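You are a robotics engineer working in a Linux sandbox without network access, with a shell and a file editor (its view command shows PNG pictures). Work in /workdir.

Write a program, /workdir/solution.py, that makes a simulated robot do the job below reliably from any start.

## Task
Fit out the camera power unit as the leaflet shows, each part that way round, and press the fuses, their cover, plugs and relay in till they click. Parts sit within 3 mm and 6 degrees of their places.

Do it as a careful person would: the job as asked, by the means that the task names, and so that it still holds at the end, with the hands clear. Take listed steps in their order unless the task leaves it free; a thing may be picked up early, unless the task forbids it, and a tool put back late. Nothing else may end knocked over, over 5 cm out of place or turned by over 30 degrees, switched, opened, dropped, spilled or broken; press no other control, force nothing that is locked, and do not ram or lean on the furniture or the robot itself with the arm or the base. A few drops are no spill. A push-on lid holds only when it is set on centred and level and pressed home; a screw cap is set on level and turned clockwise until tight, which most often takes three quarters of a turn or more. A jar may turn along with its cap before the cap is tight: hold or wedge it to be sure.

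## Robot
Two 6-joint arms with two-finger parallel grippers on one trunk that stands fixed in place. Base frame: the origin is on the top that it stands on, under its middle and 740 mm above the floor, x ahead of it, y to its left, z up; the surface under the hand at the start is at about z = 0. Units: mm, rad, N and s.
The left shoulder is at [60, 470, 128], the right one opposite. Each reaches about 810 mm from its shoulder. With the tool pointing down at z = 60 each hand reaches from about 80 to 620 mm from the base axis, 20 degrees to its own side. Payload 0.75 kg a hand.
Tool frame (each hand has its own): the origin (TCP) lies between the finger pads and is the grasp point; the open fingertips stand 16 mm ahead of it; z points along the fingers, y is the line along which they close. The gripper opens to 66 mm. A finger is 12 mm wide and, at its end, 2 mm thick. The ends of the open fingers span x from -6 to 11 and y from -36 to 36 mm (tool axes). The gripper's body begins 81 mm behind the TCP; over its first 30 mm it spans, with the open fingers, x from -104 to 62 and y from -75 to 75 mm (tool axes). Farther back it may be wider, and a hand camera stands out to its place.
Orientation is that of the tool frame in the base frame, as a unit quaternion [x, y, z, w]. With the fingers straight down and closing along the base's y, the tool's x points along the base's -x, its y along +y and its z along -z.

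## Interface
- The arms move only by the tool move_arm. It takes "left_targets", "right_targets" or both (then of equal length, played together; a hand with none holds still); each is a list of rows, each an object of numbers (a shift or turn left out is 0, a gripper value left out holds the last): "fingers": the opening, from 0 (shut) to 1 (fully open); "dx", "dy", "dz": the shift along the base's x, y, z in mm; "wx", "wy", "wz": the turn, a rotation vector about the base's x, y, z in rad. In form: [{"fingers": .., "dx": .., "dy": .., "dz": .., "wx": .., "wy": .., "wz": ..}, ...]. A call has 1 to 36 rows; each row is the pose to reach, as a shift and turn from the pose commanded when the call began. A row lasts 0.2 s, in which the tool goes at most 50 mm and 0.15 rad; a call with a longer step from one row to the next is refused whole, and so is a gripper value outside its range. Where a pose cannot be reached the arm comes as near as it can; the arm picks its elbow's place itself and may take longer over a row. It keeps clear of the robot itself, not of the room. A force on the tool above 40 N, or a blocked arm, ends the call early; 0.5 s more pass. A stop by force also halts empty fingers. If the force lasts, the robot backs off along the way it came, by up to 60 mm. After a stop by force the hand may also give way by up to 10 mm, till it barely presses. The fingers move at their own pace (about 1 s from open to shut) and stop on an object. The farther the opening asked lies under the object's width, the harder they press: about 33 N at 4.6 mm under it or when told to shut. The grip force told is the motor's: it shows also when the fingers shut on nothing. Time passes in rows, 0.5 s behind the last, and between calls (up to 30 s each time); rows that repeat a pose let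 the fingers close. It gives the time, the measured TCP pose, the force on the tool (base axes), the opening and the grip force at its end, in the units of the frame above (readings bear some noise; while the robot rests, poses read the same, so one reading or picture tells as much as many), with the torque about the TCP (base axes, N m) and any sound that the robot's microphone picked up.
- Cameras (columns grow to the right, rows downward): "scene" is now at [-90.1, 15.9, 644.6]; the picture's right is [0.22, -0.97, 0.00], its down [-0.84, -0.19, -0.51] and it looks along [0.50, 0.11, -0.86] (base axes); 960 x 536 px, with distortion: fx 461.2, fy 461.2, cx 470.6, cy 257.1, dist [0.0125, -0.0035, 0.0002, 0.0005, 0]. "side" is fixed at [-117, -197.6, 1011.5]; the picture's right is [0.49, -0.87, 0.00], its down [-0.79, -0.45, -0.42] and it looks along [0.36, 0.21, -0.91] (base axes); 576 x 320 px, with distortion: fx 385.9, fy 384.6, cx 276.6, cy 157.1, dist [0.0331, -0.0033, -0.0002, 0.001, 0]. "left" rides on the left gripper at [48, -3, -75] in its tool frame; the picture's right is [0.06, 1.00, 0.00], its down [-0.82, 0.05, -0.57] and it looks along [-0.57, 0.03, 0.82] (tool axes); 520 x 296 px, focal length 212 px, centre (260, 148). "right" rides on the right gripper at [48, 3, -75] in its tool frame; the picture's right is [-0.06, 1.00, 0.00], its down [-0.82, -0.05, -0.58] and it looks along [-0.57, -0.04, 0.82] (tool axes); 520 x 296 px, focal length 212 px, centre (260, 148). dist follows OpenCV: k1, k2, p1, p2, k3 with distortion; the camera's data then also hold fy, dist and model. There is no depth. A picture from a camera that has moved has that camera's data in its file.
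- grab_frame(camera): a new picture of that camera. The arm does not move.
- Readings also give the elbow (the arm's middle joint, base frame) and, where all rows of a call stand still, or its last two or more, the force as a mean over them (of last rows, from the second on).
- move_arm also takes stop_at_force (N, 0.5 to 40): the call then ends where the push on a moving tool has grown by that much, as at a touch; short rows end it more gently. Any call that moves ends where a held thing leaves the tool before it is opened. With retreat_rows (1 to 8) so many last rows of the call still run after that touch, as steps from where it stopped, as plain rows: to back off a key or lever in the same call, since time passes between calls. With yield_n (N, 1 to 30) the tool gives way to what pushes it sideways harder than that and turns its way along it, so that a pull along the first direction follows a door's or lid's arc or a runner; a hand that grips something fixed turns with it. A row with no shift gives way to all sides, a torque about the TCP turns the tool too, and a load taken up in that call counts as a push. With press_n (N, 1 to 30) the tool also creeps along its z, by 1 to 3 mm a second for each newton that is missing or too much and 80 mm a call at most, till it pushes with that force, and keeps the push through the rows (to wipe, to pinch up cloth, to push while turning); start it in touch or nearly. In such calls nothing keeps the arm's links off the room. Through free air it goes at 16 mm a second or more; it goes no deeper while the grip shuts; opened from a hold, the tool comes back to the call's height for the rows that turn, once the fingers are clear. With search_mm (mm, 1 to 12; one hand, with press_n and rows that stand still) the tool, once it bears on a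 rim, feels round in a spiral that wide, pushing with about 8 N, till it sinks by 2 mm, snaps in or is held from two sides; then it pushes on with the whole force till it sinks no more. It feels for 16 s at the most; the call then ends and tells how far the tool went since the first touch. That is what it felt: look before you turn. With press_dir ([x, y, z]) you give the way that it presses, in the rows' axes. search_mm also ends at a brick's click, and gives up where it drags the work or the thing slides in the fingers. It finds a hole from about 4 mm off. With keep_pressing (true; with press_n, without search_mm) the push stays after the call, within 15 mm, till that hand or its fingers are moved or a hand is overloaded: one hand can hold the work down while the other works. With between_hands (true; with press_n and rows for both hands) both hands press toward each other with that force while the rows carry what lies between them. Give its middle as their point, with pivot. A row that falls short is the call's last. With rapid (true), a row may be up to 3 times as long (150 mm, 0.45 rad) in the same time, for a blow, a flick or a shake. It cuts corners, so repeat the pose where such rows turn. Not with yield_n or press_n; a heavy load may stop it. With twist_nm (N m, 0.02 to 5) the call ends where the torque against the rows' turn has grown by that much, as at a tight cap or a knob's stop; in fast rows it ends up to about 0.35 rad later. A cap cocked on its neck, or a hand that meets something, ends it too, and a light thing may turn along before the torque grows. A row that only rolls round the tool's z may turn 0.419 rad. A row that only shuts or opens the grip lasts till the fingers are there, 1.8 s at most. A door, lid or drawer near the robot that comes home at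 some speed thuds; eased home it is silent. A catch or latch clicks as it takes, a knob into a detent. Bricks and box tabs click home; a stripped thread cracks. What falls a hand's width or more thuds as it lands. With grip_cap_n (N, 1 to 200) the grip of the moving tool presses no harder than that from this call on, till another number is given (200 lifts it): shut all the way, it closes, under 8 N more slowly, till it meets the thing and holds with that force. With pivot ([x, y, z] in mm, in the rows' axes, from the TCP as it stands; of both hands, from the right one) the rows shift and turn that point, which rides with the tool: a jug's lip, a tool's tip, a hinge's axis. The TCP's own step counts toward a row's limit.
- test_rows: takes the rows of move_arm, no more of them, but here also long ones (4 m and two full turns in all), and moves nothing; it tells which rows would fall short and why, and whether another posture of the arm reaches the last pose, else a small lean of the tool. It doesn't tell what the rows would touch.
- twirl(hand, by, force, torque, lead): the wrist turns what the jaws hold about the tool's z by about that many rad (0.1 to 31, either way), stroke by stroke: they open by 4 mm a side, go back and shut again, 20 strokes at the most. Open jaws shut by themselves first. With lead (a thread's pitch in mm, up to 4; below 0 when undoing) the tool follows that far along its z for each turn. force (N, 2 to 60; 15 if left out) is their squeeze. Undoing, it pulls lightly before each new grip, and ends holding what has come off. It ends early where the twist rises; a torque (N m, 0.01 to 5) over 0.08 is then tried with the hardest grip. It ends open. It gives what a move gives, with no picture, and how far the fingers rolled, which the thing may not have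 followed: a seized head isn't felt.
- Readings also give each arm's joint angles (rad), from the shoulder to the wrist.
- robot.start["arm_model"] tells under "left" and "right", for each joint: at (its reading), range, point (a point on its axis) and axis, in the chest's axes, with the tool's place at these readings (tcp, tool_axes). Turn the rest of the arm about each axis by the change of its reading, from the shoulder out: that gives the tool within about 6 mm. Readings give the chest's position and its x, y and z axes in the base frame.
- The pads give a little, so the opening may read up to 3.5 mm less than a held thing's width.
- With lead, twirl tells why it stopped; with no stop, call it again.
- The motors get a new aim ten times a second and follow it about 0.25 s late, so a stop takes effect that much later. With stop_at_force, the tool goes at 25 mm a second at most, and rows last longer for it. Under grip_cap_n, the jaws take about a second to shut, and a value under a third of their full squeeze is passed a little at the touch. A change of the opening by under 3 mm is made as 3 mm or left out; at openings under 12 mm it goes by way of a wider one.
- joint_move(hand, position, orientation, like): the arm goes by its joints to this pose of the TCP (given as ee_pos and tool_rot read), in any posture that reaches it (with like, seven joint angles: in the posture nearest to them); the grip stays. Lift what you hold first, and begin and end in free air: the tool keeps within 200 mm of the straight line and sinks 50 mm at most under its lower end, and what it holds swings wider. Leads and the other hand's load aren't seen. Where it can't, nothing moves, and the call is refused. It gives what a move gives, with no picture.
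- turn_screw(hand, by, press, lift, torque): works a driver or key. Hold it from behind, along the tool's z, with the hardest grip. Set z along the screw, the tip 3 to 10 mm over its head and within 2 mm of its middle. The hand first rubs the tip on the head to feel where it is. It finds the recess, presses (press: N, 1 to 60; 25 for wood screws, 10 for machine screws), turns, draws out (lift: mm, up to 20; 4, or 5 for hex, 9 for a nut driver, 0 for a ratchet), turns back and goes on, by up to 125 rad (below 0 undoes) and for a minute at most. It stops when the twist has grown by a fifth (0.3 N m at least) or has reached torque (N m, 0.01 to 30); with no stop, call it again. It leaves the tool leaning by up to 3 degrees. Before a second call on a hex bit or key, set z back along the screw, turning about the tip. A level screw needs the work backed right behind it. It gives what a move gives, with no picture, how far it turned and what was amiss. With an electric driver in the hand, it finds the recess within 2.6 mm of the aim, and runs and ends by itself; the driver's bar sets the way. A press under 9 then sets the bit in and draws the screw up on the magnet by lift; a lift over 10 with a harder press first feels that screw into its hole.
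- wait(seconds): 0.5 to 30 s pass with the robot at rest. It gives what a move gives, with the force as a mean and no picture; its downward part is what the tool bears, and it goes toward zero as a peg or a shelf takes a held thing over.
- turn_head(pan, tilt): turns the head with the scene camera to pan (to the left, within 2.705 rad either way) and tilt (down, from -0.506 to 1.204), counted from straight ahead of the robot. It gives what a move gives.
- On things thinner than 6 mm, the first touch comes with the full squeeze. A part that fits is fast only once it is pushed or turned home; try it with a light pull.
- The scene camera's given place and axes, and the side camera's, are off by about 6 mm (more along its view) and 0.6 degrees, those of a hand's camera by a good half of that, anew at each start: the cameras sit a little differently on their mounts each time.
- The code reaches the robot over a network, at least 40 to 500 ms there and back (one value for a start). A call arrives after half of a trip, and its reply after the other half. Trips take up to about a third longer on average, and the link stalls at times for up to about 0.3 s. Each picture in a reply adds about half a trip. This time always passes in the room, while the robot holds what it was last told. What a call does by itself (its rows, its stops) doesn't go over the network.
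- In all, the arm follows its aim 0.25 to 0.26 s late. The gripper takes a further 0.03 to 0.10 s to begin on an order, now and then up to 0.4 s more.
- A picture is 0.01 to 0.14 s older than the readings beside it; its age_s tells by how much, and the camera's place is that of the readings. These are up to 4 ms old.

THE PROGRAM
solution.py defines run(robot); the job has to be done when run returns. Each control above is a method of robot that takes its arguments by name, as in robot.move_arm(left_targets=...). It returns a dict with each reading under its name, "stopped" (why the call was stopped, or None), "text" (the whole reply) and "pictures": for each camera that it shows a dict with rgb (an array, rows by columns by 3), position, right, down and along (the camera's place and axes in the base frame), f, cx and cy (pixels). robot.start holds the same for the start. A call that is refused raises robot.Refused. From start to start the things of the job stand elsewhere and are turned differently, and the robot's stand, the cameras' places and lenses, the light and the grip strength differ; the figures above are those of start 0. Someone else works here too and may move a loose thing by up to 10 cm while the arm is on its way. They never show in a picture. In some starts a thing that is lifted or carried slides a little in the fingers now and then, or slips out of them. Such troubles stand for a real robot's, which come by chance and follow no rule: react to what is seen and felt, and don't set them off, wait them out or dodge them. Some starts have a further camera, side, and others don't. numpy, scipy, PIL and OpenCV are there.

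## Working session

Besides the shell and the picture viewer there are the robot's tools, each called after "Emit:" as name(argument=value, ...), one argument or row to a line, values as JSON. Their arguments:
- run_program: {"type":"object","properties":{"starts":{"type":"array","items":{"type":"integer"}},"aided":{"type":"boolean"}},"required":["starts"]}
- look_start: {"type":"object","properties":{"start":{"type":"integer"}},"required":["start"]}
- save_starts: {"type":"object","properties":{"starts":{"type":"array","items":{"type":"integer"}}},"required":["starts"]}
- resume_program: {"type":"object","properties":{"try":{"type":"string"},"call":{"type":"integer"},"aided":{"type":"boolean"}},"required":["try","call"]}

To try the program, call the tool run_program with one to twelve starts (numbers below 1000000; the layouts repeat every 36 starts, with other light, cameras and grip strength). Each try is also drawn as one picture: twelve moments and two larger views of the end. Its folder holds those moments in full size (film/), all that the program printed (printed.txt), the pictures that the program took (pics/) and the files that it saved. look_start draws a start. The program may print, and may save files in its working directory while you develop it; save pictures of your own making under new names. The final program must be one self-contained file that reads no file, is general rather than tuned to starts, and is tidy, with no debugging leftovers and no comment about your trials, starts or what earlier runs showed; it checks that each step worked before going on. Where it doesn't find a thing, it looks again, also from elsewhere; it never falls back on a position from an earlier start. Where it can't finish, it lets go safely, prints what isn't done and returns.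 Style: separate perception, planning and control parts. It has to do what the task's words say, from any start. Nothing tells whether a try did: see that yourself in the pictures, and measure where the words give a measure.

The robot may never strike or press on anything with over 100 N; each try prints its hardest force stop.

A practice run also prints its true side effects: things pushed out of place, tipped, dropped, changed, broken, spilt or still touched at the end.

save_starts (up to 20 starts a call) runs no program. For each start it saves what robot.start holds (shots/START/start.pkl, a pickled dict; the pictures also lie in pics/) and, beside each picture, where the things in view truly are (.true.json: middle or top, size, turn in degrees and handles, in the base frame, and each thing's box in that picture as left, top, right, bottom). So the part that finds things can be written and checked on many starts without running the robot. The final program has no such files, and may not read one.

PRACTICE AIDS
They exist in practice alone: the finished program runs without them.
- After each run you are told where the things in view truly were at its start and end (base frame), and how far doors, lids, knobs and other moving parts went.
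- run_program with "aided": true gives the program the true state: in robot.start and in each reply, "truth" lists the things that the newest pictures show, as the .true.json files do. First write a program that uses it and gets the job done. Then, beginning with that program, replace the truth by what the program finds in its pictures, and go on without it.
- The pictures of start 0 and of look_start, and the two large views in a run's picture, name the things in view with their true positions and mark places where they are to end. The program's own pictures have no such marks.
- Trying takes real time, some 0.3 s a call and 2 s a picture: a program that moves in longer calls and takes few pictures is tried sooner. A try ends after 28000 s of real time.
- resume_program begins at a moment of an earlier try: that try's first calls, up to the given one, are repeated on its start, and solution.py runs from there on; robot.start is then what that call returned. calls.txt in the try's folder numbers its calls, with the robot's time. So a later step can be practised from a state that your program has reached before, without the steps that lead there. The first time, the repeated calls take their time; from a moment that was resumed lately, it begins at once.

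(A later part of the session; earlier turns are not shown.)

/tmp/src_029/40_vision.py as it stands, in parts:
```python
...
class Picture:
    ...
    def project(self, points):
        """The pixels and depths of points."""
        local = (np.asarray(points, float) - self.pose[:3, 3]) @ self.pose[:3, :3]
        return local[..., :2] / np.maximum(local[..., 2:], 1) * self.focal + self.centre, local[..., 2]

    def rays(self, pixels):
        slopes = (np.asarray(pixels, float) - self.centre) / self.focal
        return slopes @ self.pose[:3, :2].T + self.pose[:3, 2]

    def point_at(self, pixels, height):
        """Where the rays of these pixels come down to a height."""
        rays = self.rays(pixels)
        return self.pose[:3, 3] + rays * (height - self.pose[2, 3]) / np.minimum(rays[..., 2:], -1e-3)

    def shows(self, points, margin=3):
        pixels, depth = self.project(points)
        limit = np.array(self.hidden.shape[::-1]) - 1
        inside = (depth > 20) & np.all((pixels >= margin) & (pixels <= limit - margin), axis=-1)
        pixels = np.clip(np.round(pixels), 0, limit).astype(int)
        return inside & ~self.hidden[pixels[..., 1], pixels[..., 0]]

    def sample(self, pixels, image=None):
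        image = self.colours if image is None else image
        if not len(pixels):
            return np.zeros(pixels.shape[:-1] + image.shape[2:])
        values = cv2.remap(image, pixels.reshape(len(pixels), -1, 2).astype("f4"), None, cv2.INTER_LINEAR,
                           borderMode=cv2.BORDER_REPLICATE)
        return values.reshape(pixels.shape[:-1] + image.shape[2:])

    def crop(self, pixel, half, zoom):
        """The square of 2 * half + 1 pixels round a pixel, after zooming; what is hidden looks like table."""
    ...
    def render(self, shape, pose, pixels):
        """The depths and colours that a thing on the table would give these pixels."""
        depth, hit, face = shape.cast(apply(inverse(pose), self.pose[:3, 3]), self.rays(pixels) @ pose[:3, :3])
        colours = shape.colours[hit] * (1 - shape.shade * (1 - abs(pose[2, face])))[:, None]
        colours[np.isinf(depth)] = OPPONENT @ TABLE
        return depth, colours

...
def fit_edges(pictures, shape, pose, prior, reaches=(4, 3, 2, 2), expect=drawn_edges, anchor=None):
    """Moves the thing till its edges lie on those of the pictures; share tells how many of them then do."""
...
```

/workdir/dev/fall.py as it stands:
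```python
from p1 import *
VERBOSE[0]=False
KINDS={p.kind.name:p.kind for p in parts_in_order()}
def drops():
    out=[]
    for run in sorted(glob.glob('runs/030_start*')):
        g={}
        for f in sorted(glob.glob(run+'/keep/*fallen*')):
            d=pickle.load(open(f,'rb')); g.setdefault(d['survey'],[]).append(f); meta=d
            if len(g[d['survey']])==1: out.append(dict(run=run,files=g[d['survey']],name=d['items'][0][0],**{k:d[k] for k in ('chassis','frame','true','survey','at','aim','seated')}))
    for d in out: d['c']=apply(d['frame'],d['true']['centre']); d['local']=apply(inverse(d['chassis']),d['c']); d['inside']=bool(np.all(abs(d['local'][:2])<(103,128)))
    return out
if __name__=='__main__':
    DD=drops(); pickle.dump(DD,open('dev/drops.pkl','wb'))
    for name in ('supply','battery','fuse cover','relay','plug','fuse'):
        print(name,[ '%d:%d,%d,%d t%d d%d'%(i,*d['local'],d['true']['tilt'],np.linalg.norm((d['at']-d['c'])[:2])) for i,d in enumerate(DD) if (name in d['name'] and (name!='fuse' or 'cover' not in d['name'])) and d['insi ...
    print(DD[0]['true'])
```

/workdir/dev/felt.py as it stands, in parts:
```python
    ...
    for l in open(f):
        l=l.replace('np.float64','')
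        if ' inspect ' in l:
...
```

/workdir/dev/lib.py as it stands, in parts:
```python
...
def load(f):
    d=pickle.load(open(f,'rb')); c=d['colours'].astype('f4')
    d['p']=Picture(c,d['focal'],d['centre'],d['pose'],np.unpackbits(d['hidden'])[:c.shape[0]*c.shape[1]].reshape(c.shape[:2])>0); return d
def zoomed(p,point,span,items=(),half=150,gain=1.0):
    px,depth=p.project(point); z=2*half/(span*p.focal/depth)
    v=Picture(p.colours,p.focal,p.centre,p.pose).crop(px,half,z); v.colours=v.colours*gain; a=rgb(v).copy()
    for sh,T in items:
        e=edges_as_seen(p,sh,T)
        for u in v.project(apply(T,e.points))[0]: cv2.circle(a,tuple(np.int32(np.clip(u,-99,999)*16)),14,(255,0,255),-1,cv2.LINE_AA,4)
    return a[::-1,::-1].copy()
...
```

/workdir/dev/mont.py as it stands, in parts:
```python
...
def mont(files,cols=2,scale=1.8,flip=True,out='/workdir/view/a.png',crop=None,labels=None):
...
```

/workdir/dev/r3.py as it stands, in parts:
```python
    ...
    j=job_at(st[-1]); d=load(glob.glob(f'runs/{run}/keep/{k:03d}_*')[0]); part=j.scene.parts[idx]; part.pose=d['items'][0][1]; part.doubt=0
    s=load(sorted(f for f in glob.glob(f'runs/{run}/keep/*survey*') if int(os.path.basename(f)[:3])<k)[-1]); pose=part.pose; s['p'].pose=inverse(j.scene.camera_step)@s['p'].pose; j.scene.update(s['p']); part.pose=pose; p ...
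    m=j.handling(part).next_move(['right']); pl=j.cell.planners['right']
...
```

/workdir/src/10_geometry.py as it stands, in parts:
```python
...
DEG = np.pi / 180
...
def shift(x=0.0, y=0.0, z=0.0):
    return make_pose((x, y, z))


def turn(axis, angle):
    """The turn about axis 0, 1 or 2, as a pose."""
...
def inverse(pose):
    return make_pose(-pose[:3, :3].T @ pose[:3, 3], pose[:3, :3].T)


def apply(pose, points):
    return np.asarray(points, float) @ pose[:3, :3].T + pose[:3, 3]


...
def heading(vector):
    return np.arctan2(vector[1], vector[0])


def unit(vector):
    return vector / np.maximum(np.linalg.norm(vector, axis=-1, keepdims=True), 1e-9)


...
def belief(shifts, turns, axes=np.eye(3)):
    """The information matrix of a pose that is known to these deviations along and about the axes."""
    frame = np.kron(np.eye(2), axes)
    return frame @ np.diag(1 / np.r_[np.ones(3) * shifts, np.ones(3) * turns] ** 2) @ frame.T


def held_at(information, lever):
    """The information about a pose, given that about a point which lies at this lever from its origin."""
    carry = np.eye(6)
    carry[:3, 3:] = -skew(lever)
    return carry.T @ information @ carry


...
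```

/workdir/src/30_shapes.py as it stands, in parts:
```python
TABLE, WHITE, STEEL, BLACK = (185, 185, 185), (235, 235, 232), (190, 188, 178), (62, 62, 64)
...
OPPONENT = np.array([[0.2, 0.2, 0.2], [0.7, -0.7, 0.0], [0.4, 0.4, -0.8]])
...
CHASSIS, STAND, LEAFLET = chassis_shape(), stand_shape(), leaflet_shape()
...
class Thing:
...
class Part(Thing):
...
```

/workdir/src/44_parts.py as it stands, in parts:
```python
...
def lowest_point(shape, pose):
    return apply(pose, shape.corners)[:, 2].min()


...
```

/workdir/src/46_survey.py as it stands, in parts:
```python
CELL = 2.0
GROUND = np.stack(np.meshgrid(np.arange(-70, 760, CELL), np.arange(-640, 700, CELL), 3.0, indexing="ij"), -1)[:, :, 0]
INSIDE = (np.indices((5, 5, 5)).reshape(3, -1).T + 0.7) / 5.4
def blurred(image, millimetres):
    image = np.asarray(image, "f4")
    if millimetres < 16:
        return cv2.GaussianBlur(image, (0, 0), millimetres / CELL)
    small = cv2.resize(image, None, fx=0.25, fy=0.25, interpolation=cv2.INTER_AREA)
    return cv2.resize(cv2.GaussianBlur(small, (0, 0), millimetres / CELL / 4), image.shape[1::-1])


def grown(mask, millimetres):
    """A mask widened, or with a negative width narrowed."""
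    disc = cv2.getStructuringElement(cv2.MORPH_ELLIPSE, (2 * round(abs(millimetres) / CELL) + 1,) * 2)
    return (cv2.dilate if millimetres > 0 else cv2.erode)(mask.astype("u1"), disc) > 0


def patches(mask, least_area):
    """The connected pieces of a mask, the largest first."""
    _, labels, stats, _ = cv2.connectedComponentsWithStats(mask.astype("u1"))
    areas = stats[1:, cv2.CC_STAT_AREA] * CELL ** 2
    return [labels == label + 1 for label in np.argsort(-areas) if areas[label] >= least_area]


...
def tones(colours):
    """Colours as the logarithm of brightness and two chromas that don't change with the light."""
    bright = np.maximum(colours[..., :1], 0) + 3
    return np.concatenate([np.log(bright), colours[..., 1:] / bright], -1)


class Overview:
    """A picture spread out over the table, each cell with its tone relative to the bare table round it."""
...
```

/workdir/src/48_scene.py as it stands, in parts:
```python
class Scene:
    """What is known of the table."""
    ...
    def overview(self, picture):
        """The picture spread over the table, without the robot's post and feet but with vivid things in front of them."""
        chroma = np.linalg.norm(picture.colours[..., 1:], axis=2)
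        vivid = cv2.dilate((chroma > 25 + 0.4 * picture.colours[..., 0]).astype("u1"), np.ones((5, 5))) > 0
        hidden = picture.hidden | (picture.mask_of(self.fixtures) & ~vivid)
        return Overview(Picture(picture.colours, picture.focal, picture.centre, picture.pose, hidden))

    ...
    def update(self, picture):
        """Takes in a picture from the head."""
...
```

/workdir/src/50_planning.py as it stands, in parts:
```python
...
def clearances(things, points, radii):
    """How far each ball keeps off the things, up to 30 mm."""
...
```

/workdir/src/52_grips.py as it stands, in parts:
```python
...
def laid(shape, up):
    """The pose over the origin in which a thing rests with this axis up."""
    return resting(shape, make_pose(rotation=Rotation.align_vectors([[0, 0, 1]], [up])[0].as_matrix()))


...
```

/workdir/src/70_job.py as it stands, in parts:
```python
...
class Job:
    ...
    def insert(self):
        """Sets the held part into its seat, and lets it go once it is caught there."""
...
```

View /workdir/view/a.png

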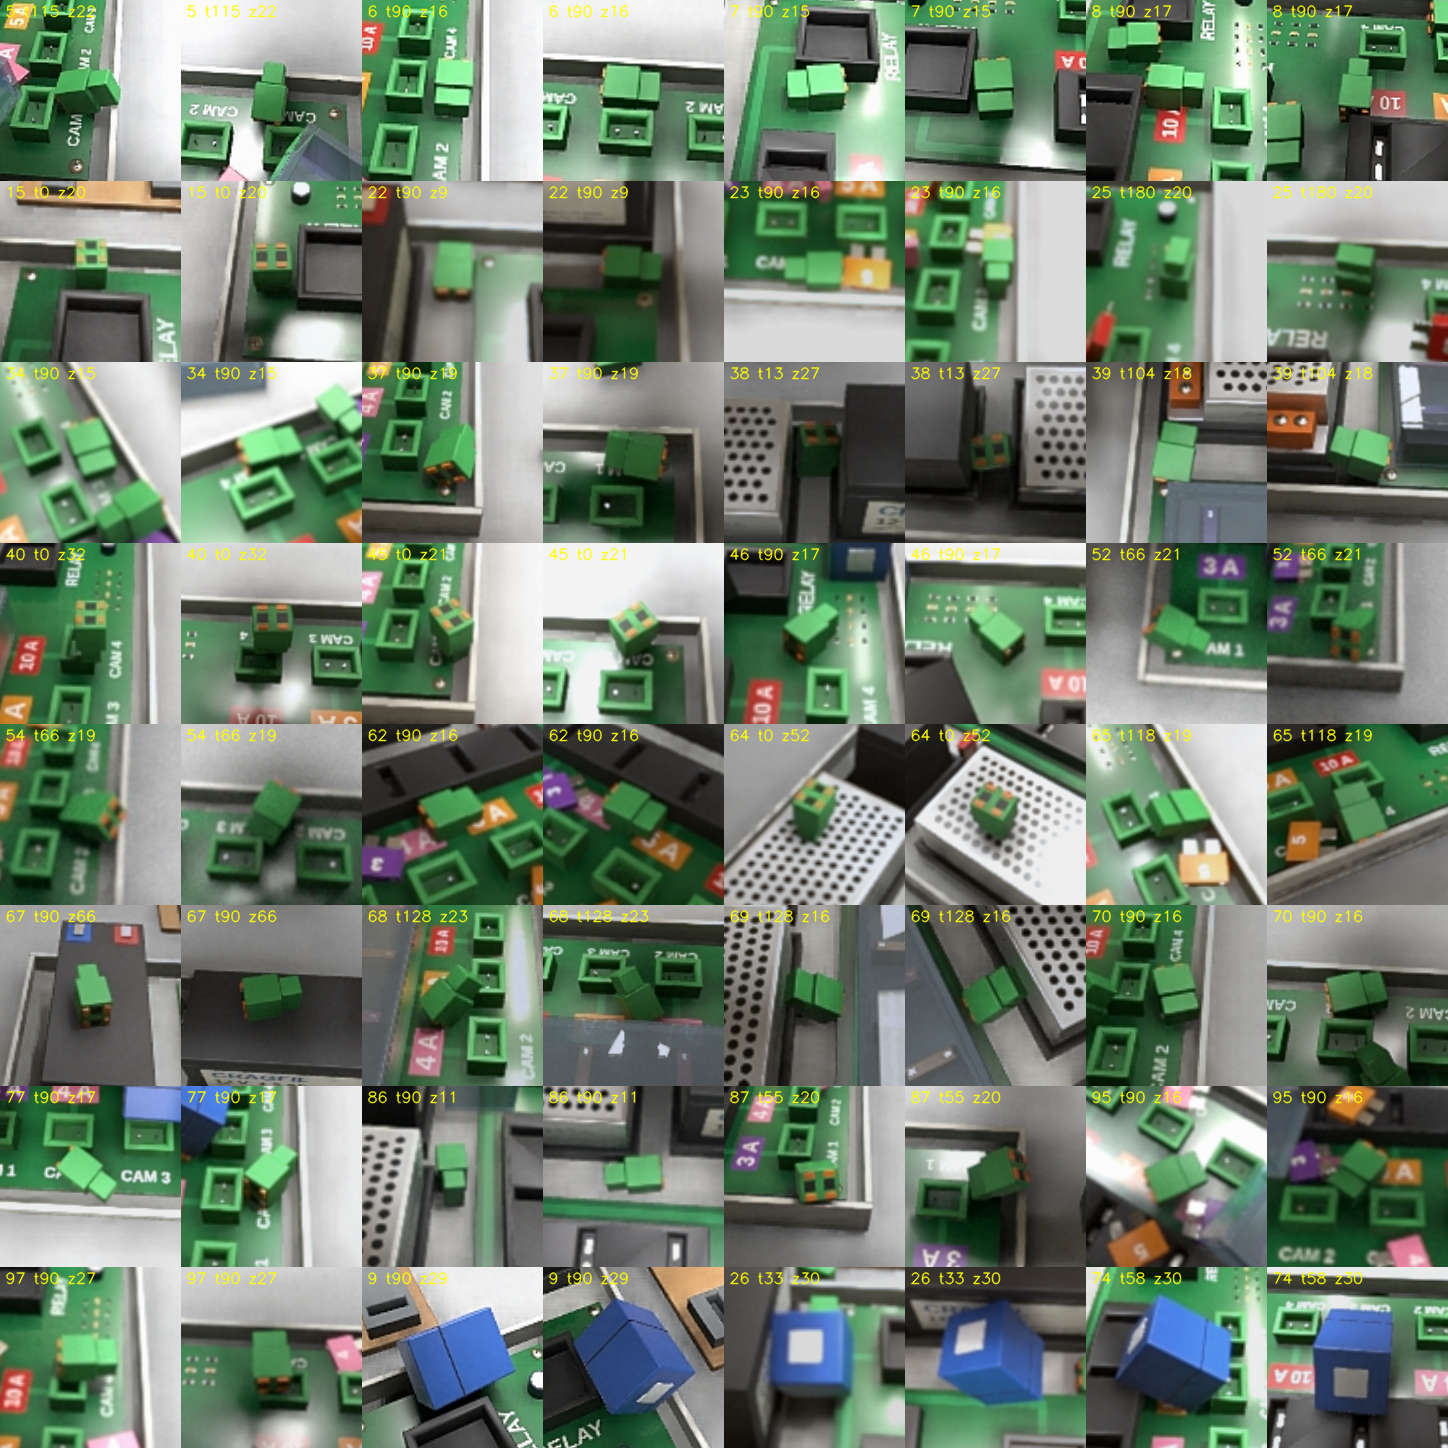

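```bash
cd /workdir && cat > src/45_fallen.py <<'E'


def draw_all(picture, things, pixels):
    """The depths and colours that several things on the table would give these pixels."""
    depth, colours = picture.pose[2, 3] / np.maximum(-picture.rays(pixels)[:, 2], 1e-3), np.tile(OPPONENT @ TABLE, (len(pixels), 1))
    for thing in things:
        own_depth, own_colours = picture.render(thing.shape, thing.pose, pixels)
        nearer = own_depth < depth
        depth[nearer], colours[nearer] = own_depth[nearer], own_colours[nearer]
    return depth, colours


def edge_maps(colours, ways):
    """For each of so many ways across an edge, how clearly each pixel has such an edge: -1 to 1."""
    slopes = np.stack([cv2.Sobel(colours, cv2.CV_32F, *order, scale=0.2) for order in ((1, 0), (0, 1))], -1)
    angles = np.arange(ways) * np.pi / ways
    across = np.array([cv2.GaussianBlur(np.sum((slopes @ (np.cos(angle), np.sin(angle))) ** 2, 2), (0, 0), 0.6) for angle in angles])
    beside = np.roll(across, ways // 2, 0)
    return ((across - beside) / (across + beside + P['soft'])).astype("f4")


def colour_odds(tone, colours):
    """How well tones suit colours, in any light from half to double."""
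    wanted = tones(colours)
    strength = np.linalg.norm(wanted[..., 1:], axis=-1)
    along = np.sum(tone[..., 1:] * unit(wanted[..., 1:] + 1e-6), -1)
    aside = np.sum(tone[..., 1:] ** 2, -1) - along ** 2
    misses = ((tone[..., 0] - wanted[..., 0]) / P['bright']) ** 2 + ((along - P['sat'] * strength) / (P['ws'] * strength + 0.1)) ** 2
    return np.exp(-0.5 * (misses + aside / (P['hue'] * strength + 0.1) ** 2))


P = dict(soft=60, bright=0.45, sat=0.85, ws=0.3, hue=0.12, eps=0.15, away=0.7, wc=1.0, size=36, starts=16)


class Closeup:
    """One picture round a place where a part may lie among known things, as maps of what speaks for its edges and colours."""

    WAYS = 12

    def __init__(self, picture, shape, point, reach, things):
        pixel, depth = picture.project(point)
        self.picture, self.shape, self.point, self.things = picture, shape, point, things
        self.scale = P['size'] / np.linalg.norm(shape.size)
        self.slide = int(1.5 * reach * self.scale)
        self.view = view = picture.crop(pixel, int(0.75 * P['size']) + self.slide, self.scale * depth / picture.focal)
        self.grid = np.indices(view.hidden.shape)[::-1].transpose(1, 2, 0)
        depth, drawn = draw_all(view, things, self.grid.reshape(-1, 2))
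        self.depth, drawn = depth.reshape(view.hidden.shape), cv2.GaussianBlur(drawn.reshape(view.colours.shape).astype("f4"), (0, 0), 0.8)
        tone = tones(view.colours)
        tone[..., 0] -= np.median((tone - tones(drawn))[~view.hidden, 0]) if not view.hidden.all() else 0
        known = np.array([cv2.dilate(way, np.ones((3, 3))) for way in edge_maps(drawn, self.WAYS)])
        self.edges = edge_maps(view.colours, self.WAYS)
        self.edges -= P['away'] * np.clip(np.minimum(known, self.edges), 0, 1)
        behind = cv2.dilate(colour_odds(tone, drawn), np.ones((3, 3))) + P['eps']
        self.palette = np.unique(np.concatenate([shape.colours * (1 - shape.shade * share) for share in (0, 0.5, 1)]), axis=0)
        self.colours = np.array([np.log((colour_odds(tone, colour) + P['eps']) / behind) for colour in self.palette], "f4") / 2
        open_view = cv2.dilate(view.hidden.astype("u1"), np.ones((5, 5))) == 0
        self.edges, self.colours = self.edges * open_view, self.colours * open_view
        wide = np.array([cv2.GaussianBlur(cv2.dilate(way, np.ones((3, 3))), (0, 0), 0.8) for way in self.edges])
        self.wide = np.concatenate([wide - wide.mean(), self.colours]), np.concatenate([self.edges, self.colours])

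    def marks(self, pose):
        """The part at this pose as (map, row, column, weight, depth) for points of its edges and its faces."""
        view, shape, size = self.view, self.shape, P['size']
        points = apply(pose, shape.points)
        pixels, depth = view.project(points)
        tangents = view.project(points + shape.tangents @ pose[:3, :3].T)[0] - pixels
        normals = 0.4 * unit(tangents[:, ::-1] * [1, -1])
        low, high = pixels.min(0), pixels.max(0)
        inside = np.mgrid[low[0] + 1:high[0]:2.0, low[1] + 1:high[1]:2.0].reshape(2, -1).T
        depths, colours = view.render(shape, pose, np.vstack([pixels + normals, pixels - normals, inside]))
        count = len(pixels)
        sides, side_colours = depths[:2 * count].reshape(2, -1), colours[:2 * count].reshape(2, -1, 3)
        front = (sides.max(0) > depth - 0.5 - 2 / self.scale) & (sides.min(0) > depth - 4 / self.scale)
        front &= (np.linalg.norm(side_colours[0] - side_colours[1], axis=1) > 9) | np.isinf(sides).any(0)
        ways = np.round(np.arctan2(normals[:, 1], normals[:, 0]) / np.pi * self.WAYS).astype(int) % self.WAYS
        met = np.isfinite(depths[2 * count:])
        shades = np.linalg.norm(colours[2 * count:][met, None] - self.palette, axis=2).argmin(1)
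        weights = np.r_[2 * np.linalg.norm(tangents[front], axis=1) / (4 * size), np.full(met.sum(), P['wc'] * 4 / (0.4 * size ** 2))]
        return (np.r_[ways[front], self.WAYS + shades], np.vstack([pixels[front], inside[met]]), weights.astype("f4"),
                np.r_[depth[front], depths[2 * count:][met]])

    def rough_scores(self, pose, offsets):
        """The score of the part at this pose over the place, for each of these shifts."""
        maps, pixels, weights, _ = self.marks(pose)
        span = 2 * self.slide + 1
        windows = np.lib.stride_tricks.sliding_window_view(self.wide[0], (span, span), (1, 2))
        corner = np.clip(np.round(pixels).astype(int) - self.slide, 0, windows.shape[1] - 1)
        return (weights @ windows[maps, corner[:, 1], corner[:, 0]].reshape(len(maps), -1))[offsets]

    def slides(self, shifts):
        slides = self.view.project(self.point + shifts)[0] - self.view.project(self.point)[0]
        return np.clip(np.round(slides).astype(int) + self.slide, 0, 2 * self.slide) @ (1, 2 * self.slide + 1)

    def score(self, pose):
        maps, pixels, weights, depth = self.marks(pose)
        pixels = np.clip(pixels, 0, len(self.depth) - 1)
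        shown = depth < self.depth[tuple(np.round(pixels).astype(int).T[::-1])] + 3
        rows = self.wide[1].reshape(-1, len(self.depth))
        return float(weights * shown @ self.view.sample(pixels + maps[:, None] * (0, len(self.depth)), rows))


def tumbles(kind):
    """Turns some 20 degrees apart in which a part may have come to lie."""
    heights = np.linspace(-0.99, 0.99, 100)
    ups = np.c_[np.sqrt(1 - heights ** 2)[:, None] * np.c_[np.cos(2.4 * np.arange(100)), np.sin(2.4 * np.arange(100))], heights]
    ups = [up for up in np.vstack([np.eye(3), -np.eye(3), ups]) if np.mod(heading(up) + 0.01, 2 * np.pi) < 2 * np.pi / kind.ways_round]
    return [turn(2, yaw * DEG) @ laid(kind.shape, up) for up in ups for yaw in range(0, 360, 20)]


def recognise_fallen(pictures, part, things):
    """Finds a part that lies any way up among known things; gives its score and pose."""
    shape, point = part.shape, part.centre
    reach = 10 + 0.15 * np.linalg.norm(shape.size)
    closeups = [Closeup(picture, shape, point, reach, things) for picture in pictures]
    steps = np.arange(-reach, reach, 1.2 / closeups[0].scale)
    shifts = np.stack(np.meshgrid(steps, steps, steps), -1).reshape(-1, 3)
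    shifts = shifts[(np.linalg.norm(shifts, axis=1) < 1.25 * reach) & (shifts[:, 2] > 1 - point[2])]
    offsets, options = [closeup.slides(shifts) for closeup in closeups], []
    for pose in tumbles(part.kind):
        pose = shift(*(point - apply(pose, shape.centre))) @ pose
        scores = sum(closeup.rough_scores(pose, offset) for closeup, offset in zip(closeups, offsets))
        options.append((scores.max(), shift(*shifts[scores.argmax()]) @ pose))
    options.sort(key=lambda option: -option[0])
    solid = shape.low[0] + (shape.high[0] - shape.low[0]) * INSIDE

    def judge(pose):
        sunk = -min(clearances(things, apply(pose, shape.points), np.zeros(len(shape.points))).min(), lowest_point(shape, pose))
        return np.mean([closeup.score(pose) for closeup in closeups]) - 0.04 * max(0, abs(sunk) - 1.5)

    found = []
    for _, pose in options[:P['starts']]:
        prior = held_at(belief(2 / closeups[0].scale, 0.12), pose[:3, :3] @ shape.centre)
        pose = fit_edges(pictures, shape, pose, prior, (5, 4, 3, 2) if part.kind.small else (12, 9, 6, 4, 3, 2), edges_in_clutter).pose
        pose = fit_edges(pictures, shape, pose, prior, (2, 2), edges_as_seen).pose
        found.append((judge(pose), pose))
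    ROUGH[:] = options[:40]  #dev
    return max(found, key=lambda option: option[0])
ROUGH = []  #dev
E
cat > dev/fh.py <<'E'
"""fh.py kinds/ids [P=..]  -> evaluates recognise_fallen"""
from fall import *
from multiprocessing import Pool
DD=pickle.load(open('dev/drops.pkl','rb'))
for a in sys.argv[2:]:
    k,v=a.split('='); P[k]=eval(v)
def setup(i):
    d=DD[i]; pics=[load(f)['p'] for f in d['files']]; kind=KINDS[d['name']]
    things=[Thing(CHASSIS,d['chassis'])]+[Thing(KINDS[n].shape,T) for n,T in d['seated']]
    part=Part(kind.shape,shift(*(d['c']+np.clip(d['aim']-d['c'],-8,8)-kind.shape.centre)),kind=kind,tumbled=True); return d,pics,part,things
def errs(d,part,pose):
    tilt=np.degrees(np.arccos(np.clip(pose[2,2],-1,1))); return np.linalg.norm(apply(pose,part.shape.centre)-d['c']),tilt-d['true']['tilt']
def one(i):
    d,pics,part,things=setup(i); t=time.time()
    if len(pics)<2: return i,0,None,99,0,0,99
    s,pose=recognise_fallen(pics,part,things)[:2]; e,a=errs(d,part,pose)
    first=next((k for k,(_,T) in enumerate(ROUGH) if errs(d,part,T)[0]<3.5 and abs(errs(d,part,T)[1])<22),99)
    return i,s,pose,e,a,time.time()-t,first
if __name__=='__main__':
    w=sys.argv[1]
    ids=[int(x) for x in w.split(',')] if w[0].isdigit() else [i for i,d in enumerate(DD) if d['inside'] and (w=='all' or (w=='large' and not KINDS[d['name']].small) or d['name'].endswith(w))]
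    with Pool(2) as p: R=p.map(one,ids,1)
    ok=[r[3]<2.6 and abs(r[4])<13 for r in R]
    print(sum(ok),'of',len(R),'time %.1f'%np.mean([r[5] for r in R]),'good scores',np.sort([r[1] for r,o in zip(R,ok) if o]).round(2)[:6])
    print('bad',' | '.join('%d s%.2f e%.1f a%d r%d'%(r[0],r[1],r[3],r[4],r[6]) for r,o in zip(R,ok) if not o))
    old=pickle.load(open('dev/fh.pkl','rb')) if os.path.exists('dev/fh.pkl') else {}
    old.update({r[0]:r for r in R}); pickle.dump(old,open('dev/fh.pkl','wb'))
E
export OMP_NUM_THREADS=1 OPENBLAS_NUM_THREADS=1; time python3 dev/fh.py fuse; time python3 dev/fh.py plug
```

```text
28 of 28 time 2.6 good scores [0.38 0.46 0.56 0.57 0.62 0.65]
bad 
29 of 29 time 3.3 good scores [0.38 0.51 0.54 0.57 0.58 0.59]
bad 
real	0m37.395s
user	1m12.629s
sys	0m0.718s

real	0m50.222s
user	1m35.403s
sys	0m0.555s
```

```bash
cd /workdir && export OMP_NUM_THREADS=1 OPENBLAS_NUM_THREADS=1; python3 dev/fh.py relay; python3 dev/fh.py large; cat > dev/fo.py <<'E'
from fall import *
DD=pickle.load(open('dev/drops.pkl','rb')); R=pickle.load(open('dev/fh.pkl','rb')); ims=[];lab=[]
ids=list(map(int,sys.argv[2:])) or sorted(R,key=lambda i:R[i][1])[:20]
for i in ids:
    d=DD[i]; k=KINDS[d['name']]
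    for v in map(int,sys.argv[1]):
        if v<len(d['files']) and R[i][2] is not None: ims.append(zoomed(load(d['files'][v])['p'],d['c'],1.7*np.linalg.norm(k.shape.size),[(k.shape,R[i][2])],90)); lab.append('%d t%d s%.2f'%(i,d['true']['tilt'],R[i][1]))
mont(ims,8,1,False,labels=lab)
E
python3 dev/fo.py 01
```

```text
9 of 9 time 1.6 good scores [0.89 1.02 1.15 1.2  1.27 1.33]
bad 
7 of 7 time 4.6 good scores [0.29 0.35 0.43 0.78 1.   1.21]
bad 
```

View /workdir/view/a.png

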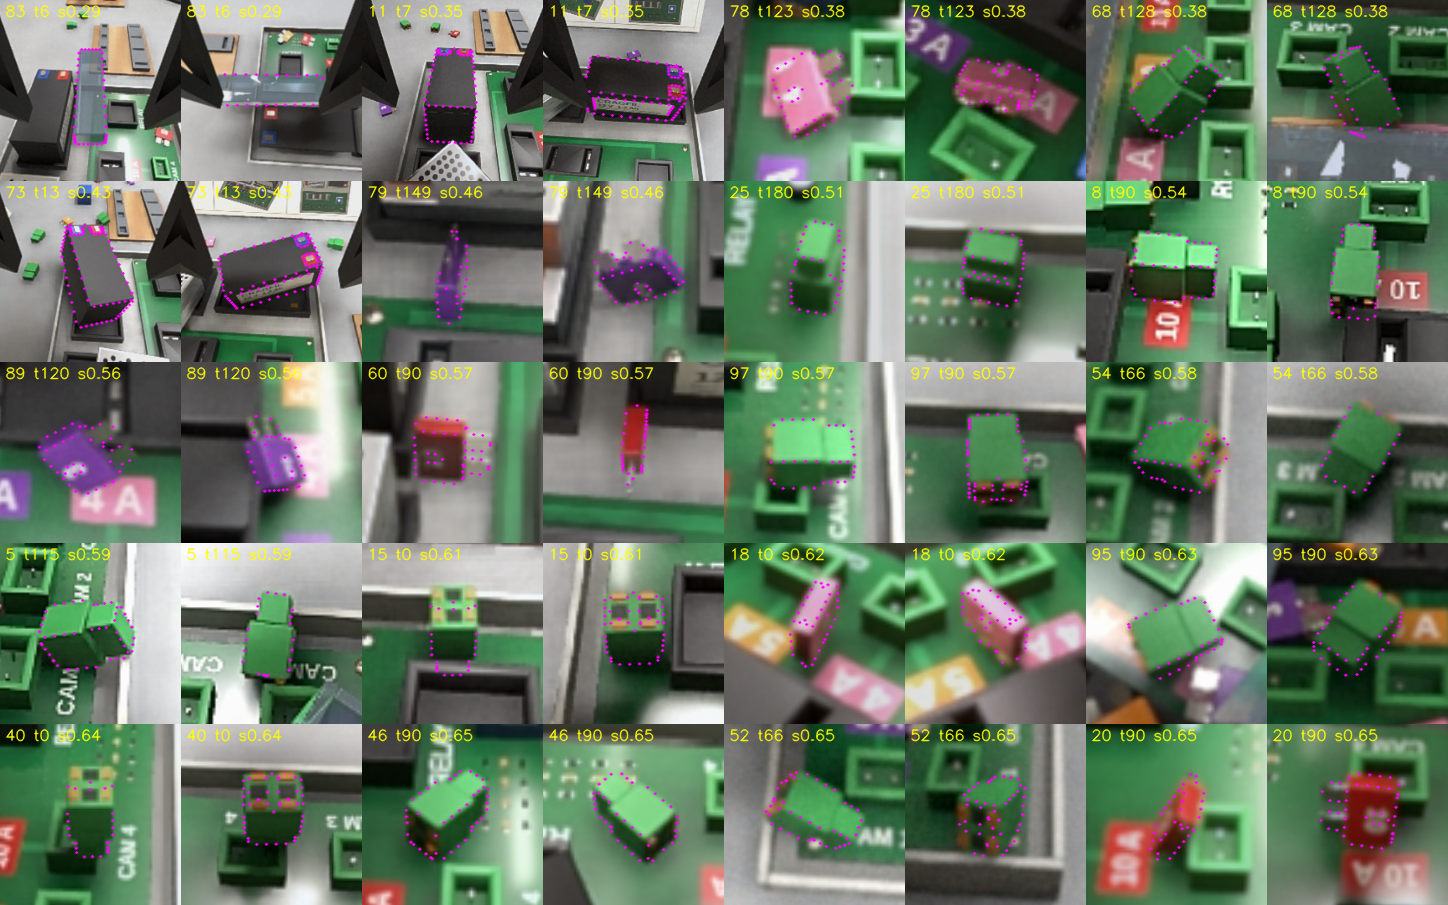

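```bash
cd /workdir && export OMP_NUM_THREADS=1 OPENBLAS_NUM_THREADS=1; sed -i "s/reach = 10 + 0.15 \* np.linalg.norm(shape.size)/reach = P['reach'] + 0.15 * np.linalg.norm(shape.size)/; s/starts=16)/starts=16, reach=10)/" src/45_fallen.py
python3 dev/fh.py $(python3 -c "
import pickle;print(','.join(str(i) for i,d in enumerate(pickle.load(open('dev/drops.pkl','rb'))) if not d['inside']))")
cat > dev/fn.py <<'E'
from fh import *
def neg(i):
    d,pics,part,things=setup(i); rng=np.random.default_rng(i); kind=part.kind
    if len(pics)<3: return i,0,None
    others=[e for e in DD if e['run']==d['run'] and e['survey']<=d['survey'] and e['name']==d['name']]
    for k in range(300):
        p=apply(d['chassis'],[rng.choice([-42,-66,-66,rng.uniform(-90,20)]),rng.uniform(-20,100),16])
        if all(np.linalg.norm((p-e['c'])[:2])>32 for e in others) and all(q.shows(p[None],25)[0] for q in pics): break
    else: return i,0,None
    part.pose=shift(*(p-kind.shape.centre)); s,pose=recognise_fallen(pics,part,things)[:2]; return i,s,apply(inverse(d['chassis'])@pose,kind.shape.centre)
if __name__=='__main__':
    ids=[i for i,d in enumerate(DD) if d['inside'] and KINDS[d['name']].small]
    with Pool(2) as p: R=p.map(neg,ids,1)
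    print([(DD[i]['name'][:4],i,round(s,2),c.round()) for i,s,c in sorted(R,key=lambda r:-r[1])[:12]],sum(r[2] is not None for r in R))
E
python3 dev/fn.py x | sed 's/array//g; s/np.float64//g'
```

```text
20 of 26 time 2.7 good scores [0.54 1.03 1.1  1.13 1.14 1.16]
bad 4 s0.33 e1.1 a-154 r99 | 21 s0.35 e0.7 a105 r99 | 32 s1.36 e3.0 a0 r9 | 51 s0.55 e1.0 a179 r0 | 61 s0.35 e1.2 a-19 r38 | 93 s0.24 e0.9 a-149 r99
[('red ', 92, (0.94), ([-18.,  40.,  25.])), ('rela', 12, (0.47), ([-80.,  20.,  17.])), ('oran', 2, (0.4), ([-38.,  72.,  18.])), ('plug', 77, (0.2), ([-53.,  10.,  27.])), ('plug', 97, (0.16), ([-27., -15.,  17.])), ('red ', 20, (0.11), ([-82.,  19.,  17.])), ('plug', 54, (0.1), ([-61., -25.,  21.])), ('plug', 25, (0.05), ([-52., -33.,  15.])), ('oran', 19, (0.02), ([-82.,  61.,   8.])), ('plug', 62, (0.01), ([-70.,  59.,  17.])), ('pink', 90, (0.01), ([-31.,  55.,  18.])), ('pink', 28, (0.01), ([-47.,  58.,   7.]))] 60
```

```bash
cd /workdir && python3 - <<'E'
import sys; sys.path.insert(0,'dev')
from fall import *
DD=pickle.load(open('dev/drops.pkl','rb')); R=pickle.load(open('dev/fh.pkl','rb')); ims=[];lab=[]
for i,d in enumerate(DD):
    if d['name']=='fuse cover':
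        print(i,d['true']['tilt'],d['c'].round(),d['local'].round(),d['at'].round())
        for v in (0,1): ims.append(zoomed(load(d['files'][v])['p'],d['c'],170,[],140)); lab.append('%d t%d'%(i,d['true']['tilt']))
mont(ims,5,1,False,labels=lab)
E
```

```text
4 167 [290. 239.  28.] [-17. 143.  28.] [351. 210.  76.]
21 37 [372. 241.  34.] [ 65. 136.  35.] [359. 210. 100.]
31 90 [143.  62.  17.] [-165.  -38.   17.] [246.  34.  70.]
51 0 [477. 380.  14.] [165. 231.  14.] [381. 273. 103.]
61 100 [312. -32.  33.] [   2. -130.   34.] [338.  -3.  97.]
83 6 [324.   2.  30.] [  12. -101.   30.] [308.   0.  89.]
93 165 [269. 234.  31.] [-37. 129.  31.] [342. 227. 128.]
```

View /workdir/view/a.png

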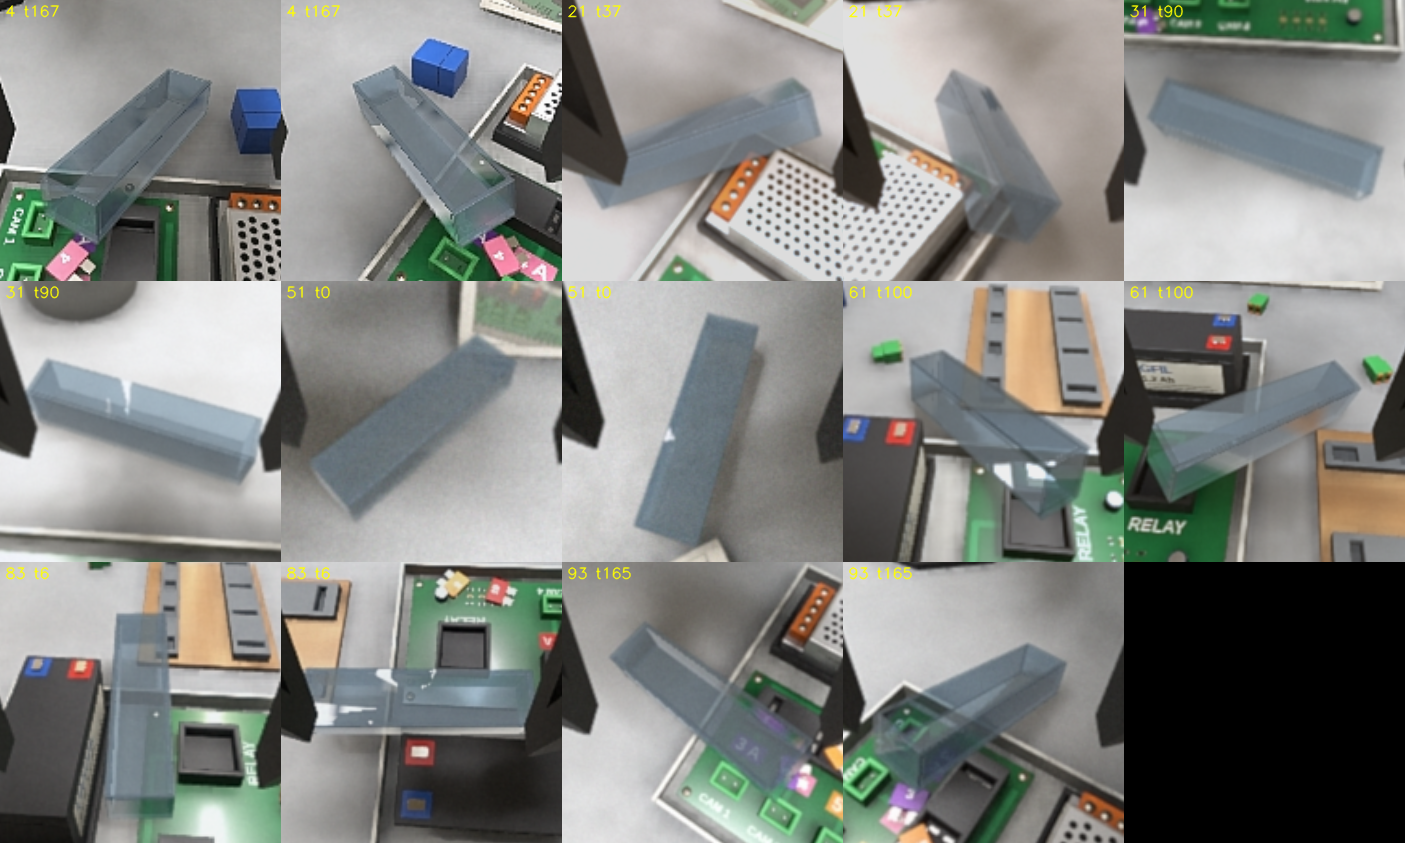

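```bash
cd /workdir && python3 - <<'E'
import sys; sys.path.insert(0,'dev')
from fall import *
DD=pickle.load(open('dev/drops.pkl','rb')); ims=[];lab=[]
def enh(a):
    g=a.astype('f4'); m=np.median(g[125:155,125:155].reshape(-1,3),0); return np.clip(128+(g-m)*4,0,255).astype('u1')
for i in (31,51,93):
    d=DD[i]
    for v in (0,1,2): ims.append(enh(zoomed(load(d['files'][v])['p'],d['c'],170,[],140))); lab.append('%d t%d'%(i,d['true']['tilt']))
for f in sorted(glob.glob('runs/029_*/keep/*look_fuse_cover*'))[:22:2]:
    d=load(f); ims.append(enh(zoomed(d['p'],apply(d['items'][0][1],[0,0,14]),170,[],140))); lab.append(f[9:16])
mont(ims,5,1,False,labels=lab)
E
```

```text
(no output)
```

View /workdir/view/a.png

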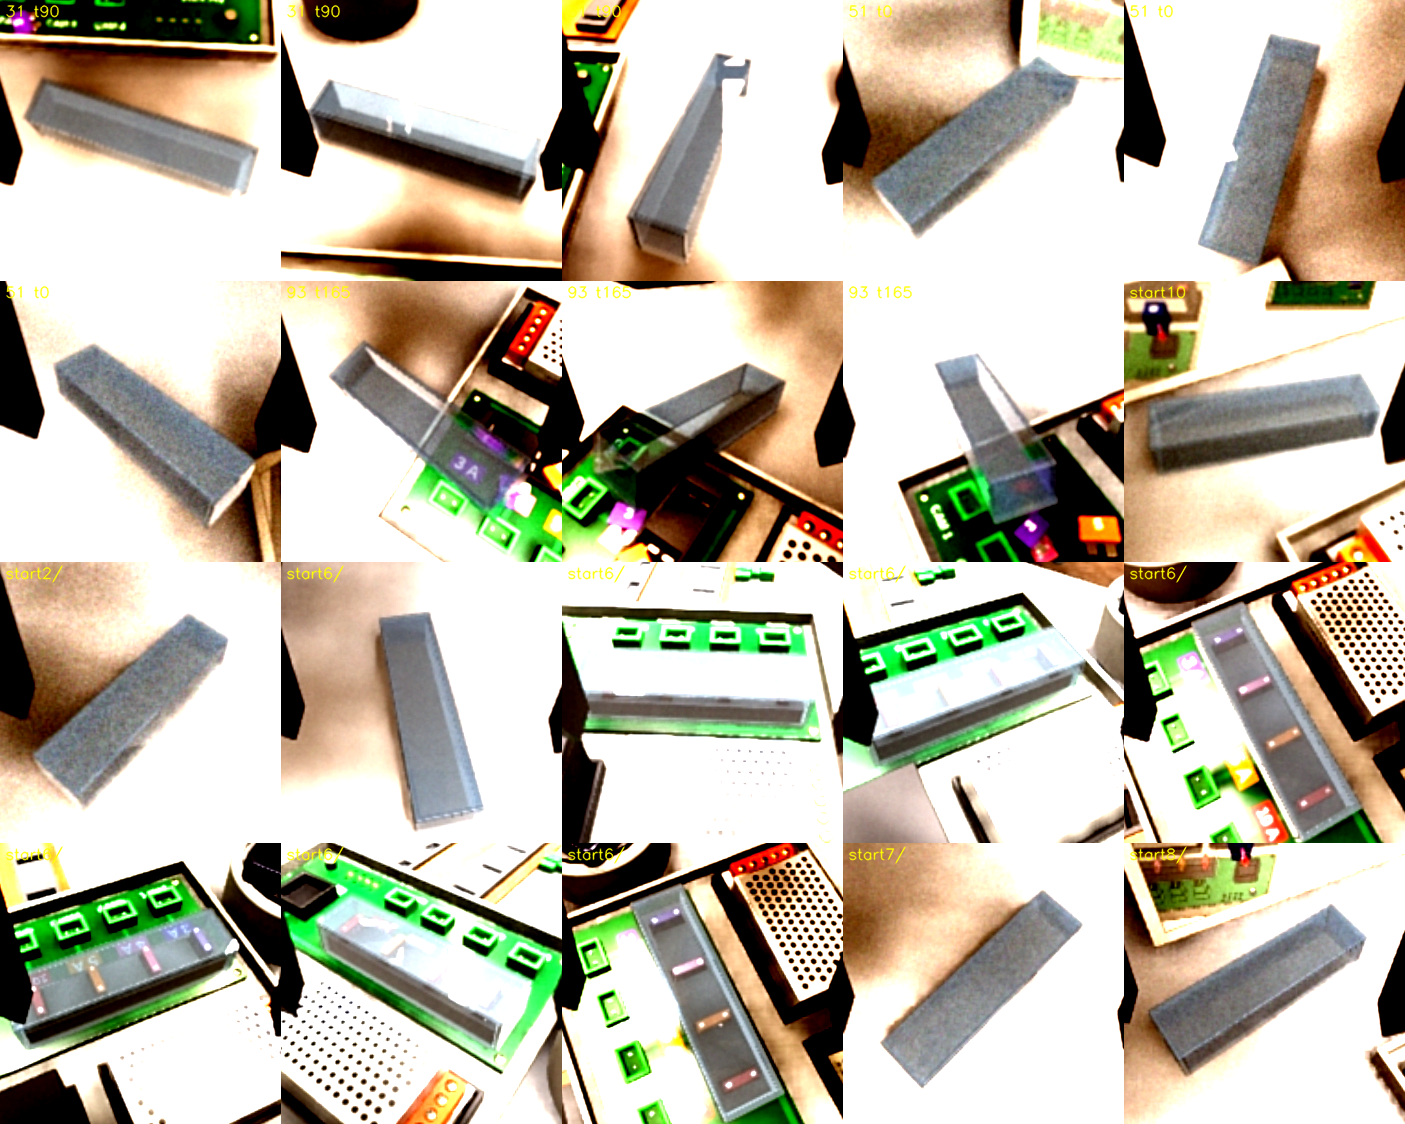

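```bash
cd /workdir && export OMP_NUM_THREADS=1 OPENBLAS_NUM_THREADS=1; cat > dev/fc.py <<'E'
from fh import *
def surveys(d):
    fs=sorted(glob.glob(d['run']+'/keep/*survey*')); k=[int(os.path.basename(f)[:3]) for f in fs].index(d['survey']); return fs[k-1],fs[k]
def prep(i):
    d=DD[i]; sc=Scene(); a,b=(sc.overview(load(f)['p']) for f in surveys(d)); c=np.round((d['at'][:2]-GROUND[0,0,:2])/CELL).astype(int)
    return a.tone.astype('f2'),b.tone.astype('f2'),np.packbits(b.bare),np.packbits(b.seen)
if __name__=='__main__':
    with Pool(2) as p: R=p.map(prep,range(len(DD)),1)
    pickle.dump(R,open('/tmp/fc.pkl','wb'))
    ims=[];lab=[]
    for i in (1,2,5,7,17,19,22,23,30,38,39,48,54,60,62,68,70,78,79,86,95,97,11,83):
        d=DD[i]; a,b=R[i][:2]; diff=np.linalg.norm(blurred(b.astype('f4')-a,2.0),axis=2); p=load(surveys(d)[1])['p']
        c=np.round((p.point_at(p.project(d['c'])[0],3.0)[:2]-GROUND[0,0,:2])/CELL).astype(int)
        im=np.pad(diff,60)[c[0]:c[0]+120,c[1]:c[1]+120][::-1,::-1]; ims.append(cv2.resize(cv2.applyColorMap(np.clip(im*400,0,255).astype('u1'),cv2.COLORMAP_TURBO),None,fx=1.5,fy=1.5)); lab.append('%d %s'%(i,d['name'][:4]))
    mont(ims,8,1,False,labels=lab)
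E
time python3 dev/fc.py x
```

```text
real	0m16.446s
user	0m27.708s
sys	0m2.623s
```

View /workdir/view/a.png

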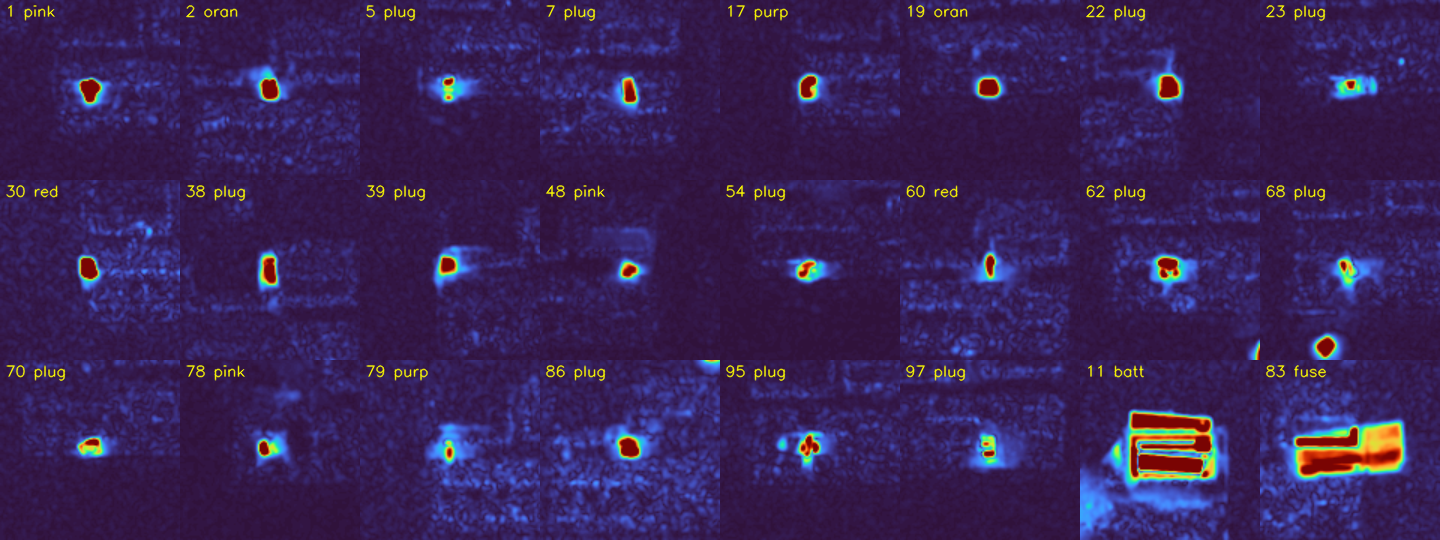

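```bash
cd /workdir && export OMP_NUM_THREADS=1 OPENBLAS_NUM_THREADS=1; cat >> src/46_survey.py <<'E'


def find_arrivals(overview, tones_before, shape, things):
    """The middles of things of about this size that have come to lie on the table or on the known things."""
    picture, (least, middle, most) = overview.picture, np.sort(shape.size)
    changed = (np.linalg.norm(blurred(overview.tone - tones_before, 2.0), axis=2) > 0.22) & overview.seen & ~overview.bare
    places = []
    for patch in patches(grown(grown(changed, 4 + most / 8), -4 - most / 8), 0.12 * middle * most):
        pixels = overview.pixels[patch]
        if len(pixels) * CELL ** 2 < 4 * middle * most + 600:
            heights = picture.pose[2, 3] + picture.rays(pixels)[:, 2] * draw_all(picture, things, pixels)[0]
            places.append(picture.point_at((pixels.min(0) + pixels.max(0)) / 2, np.median(heights) + (least + middle) / 4))
    return places
E
cat > dev/fd.py <<'E'
from fc import *
R=pickle.load(open('/tmp/fc.pkl','rb'))
def go(i):
    d,pics,part,things=setup(i); a,b,bare,seen=R[i]; o=Overview.__new__(Overview); o.picture=load(surveys(d)[1])['p']; o.pixels=o.picture.project(GROUND)[0]; o.tone=b.astype('f4')
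    o.bare,o.seen=(np.unpackbits(m)[:GROUND[...,0].size].reshape(GROUND.shape[:2])>0 for m in (bare,seen))
    pl=sorted(find_arrivals(o,a.astype('f4'),part.shape,things),key=lambda p:np.linalg.norm((p-d['at'])[:2]))
    if not pl: return i,0,np.ones(3)*99,0,99,99,99
    part.pose=shift(*(pl[0]-part.shape.centre)); s,pose=recognise_fallen(pics,part,things) if len(sys.argv[1])>1 else (0,part.pose)
    return (i,len(pl),pl[0]-d['c'],s,*errs(d,part,pose),np.linalg.norm((pl[0]-d['at'])[:2]))
if __name__=='__main__':
    with Pool(2) as p: Q=p.map(go,range(len(DD)),1)
    for small in (True,False):
        q=[r for r in Q if KINDS[DD[r[0]]['name']].small==small]; E=np.array([r[2] for r in q]); print('median',np.median(E,0),'counts',np.bincount([r[1] for r in q]))
        print(' | '.join('%d %s %s'%(r[0],DD[r[0]]['name'][:4],r[2].round()) for r in sorted(q,key=lambda r:-np.linalg.norm(r[2]))[:7]),'far',np.sort([r[6] for r in q])[-5:].round())
        if len(sys.argv[1])>1: print('BAD',' | '.join('%d %s s%.2f e%.1f a%d'%(r[0],DD[r[0]]['name'][:4],*r[3:6]) for r in q if r[4]>2.6 or abs(r[5])>13))
E
time python3 dev/fd.py xx
```

```text
median [0.72 0.48 0.41] counts [ 0  7 43 27  7  1  0  0  0  0  1]
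32 plug [-219.  154.   11.] | 55 plug [-16.  90.   5.] | 56 rela [ 51.   8. -62.] | 40 plug [ 12.   3. -15.] | 38 plug [  9.   4. -14.] | 75 plug [-13.   3.   1.] | 65 plug [ 2. 12. -2.] far [118. 118. 122. 126. 171.]
BAD 32 plug s0.00 e268.5 a0 | 55 plug s1.42 e88.0 a33 | 56 rela s-0.85 e78.4 a163
median [ 1.94  0.38 -9.47] counts [ 0  2 10  1]
73 batt [ -1.  24. -11.] | 21 fuse [ 10.   7. -19.] | 61 fuse [ 12.   0. -18.] | 93 fuse [  6.  -2. -16.] | 43 batt [  2.   3. -16.] | 4 fuse [  2.  -8. -13.] | 11 batt [ 8.  8. -7.] far [ 45.  63.  67. 106. 141.]
BAD 4 fuse s0.34 e1.1 a-154 | 21 fuse s0.39 e0.7 a105 | 51 fuse s0.55 e1.0 a179 | 61 fuse s0.44 e1.1 a-19 | 93 fuse s0.29 e0.9 a-149
real	2m20.437s
user	4m36.124s
sys	0m1.362s
```

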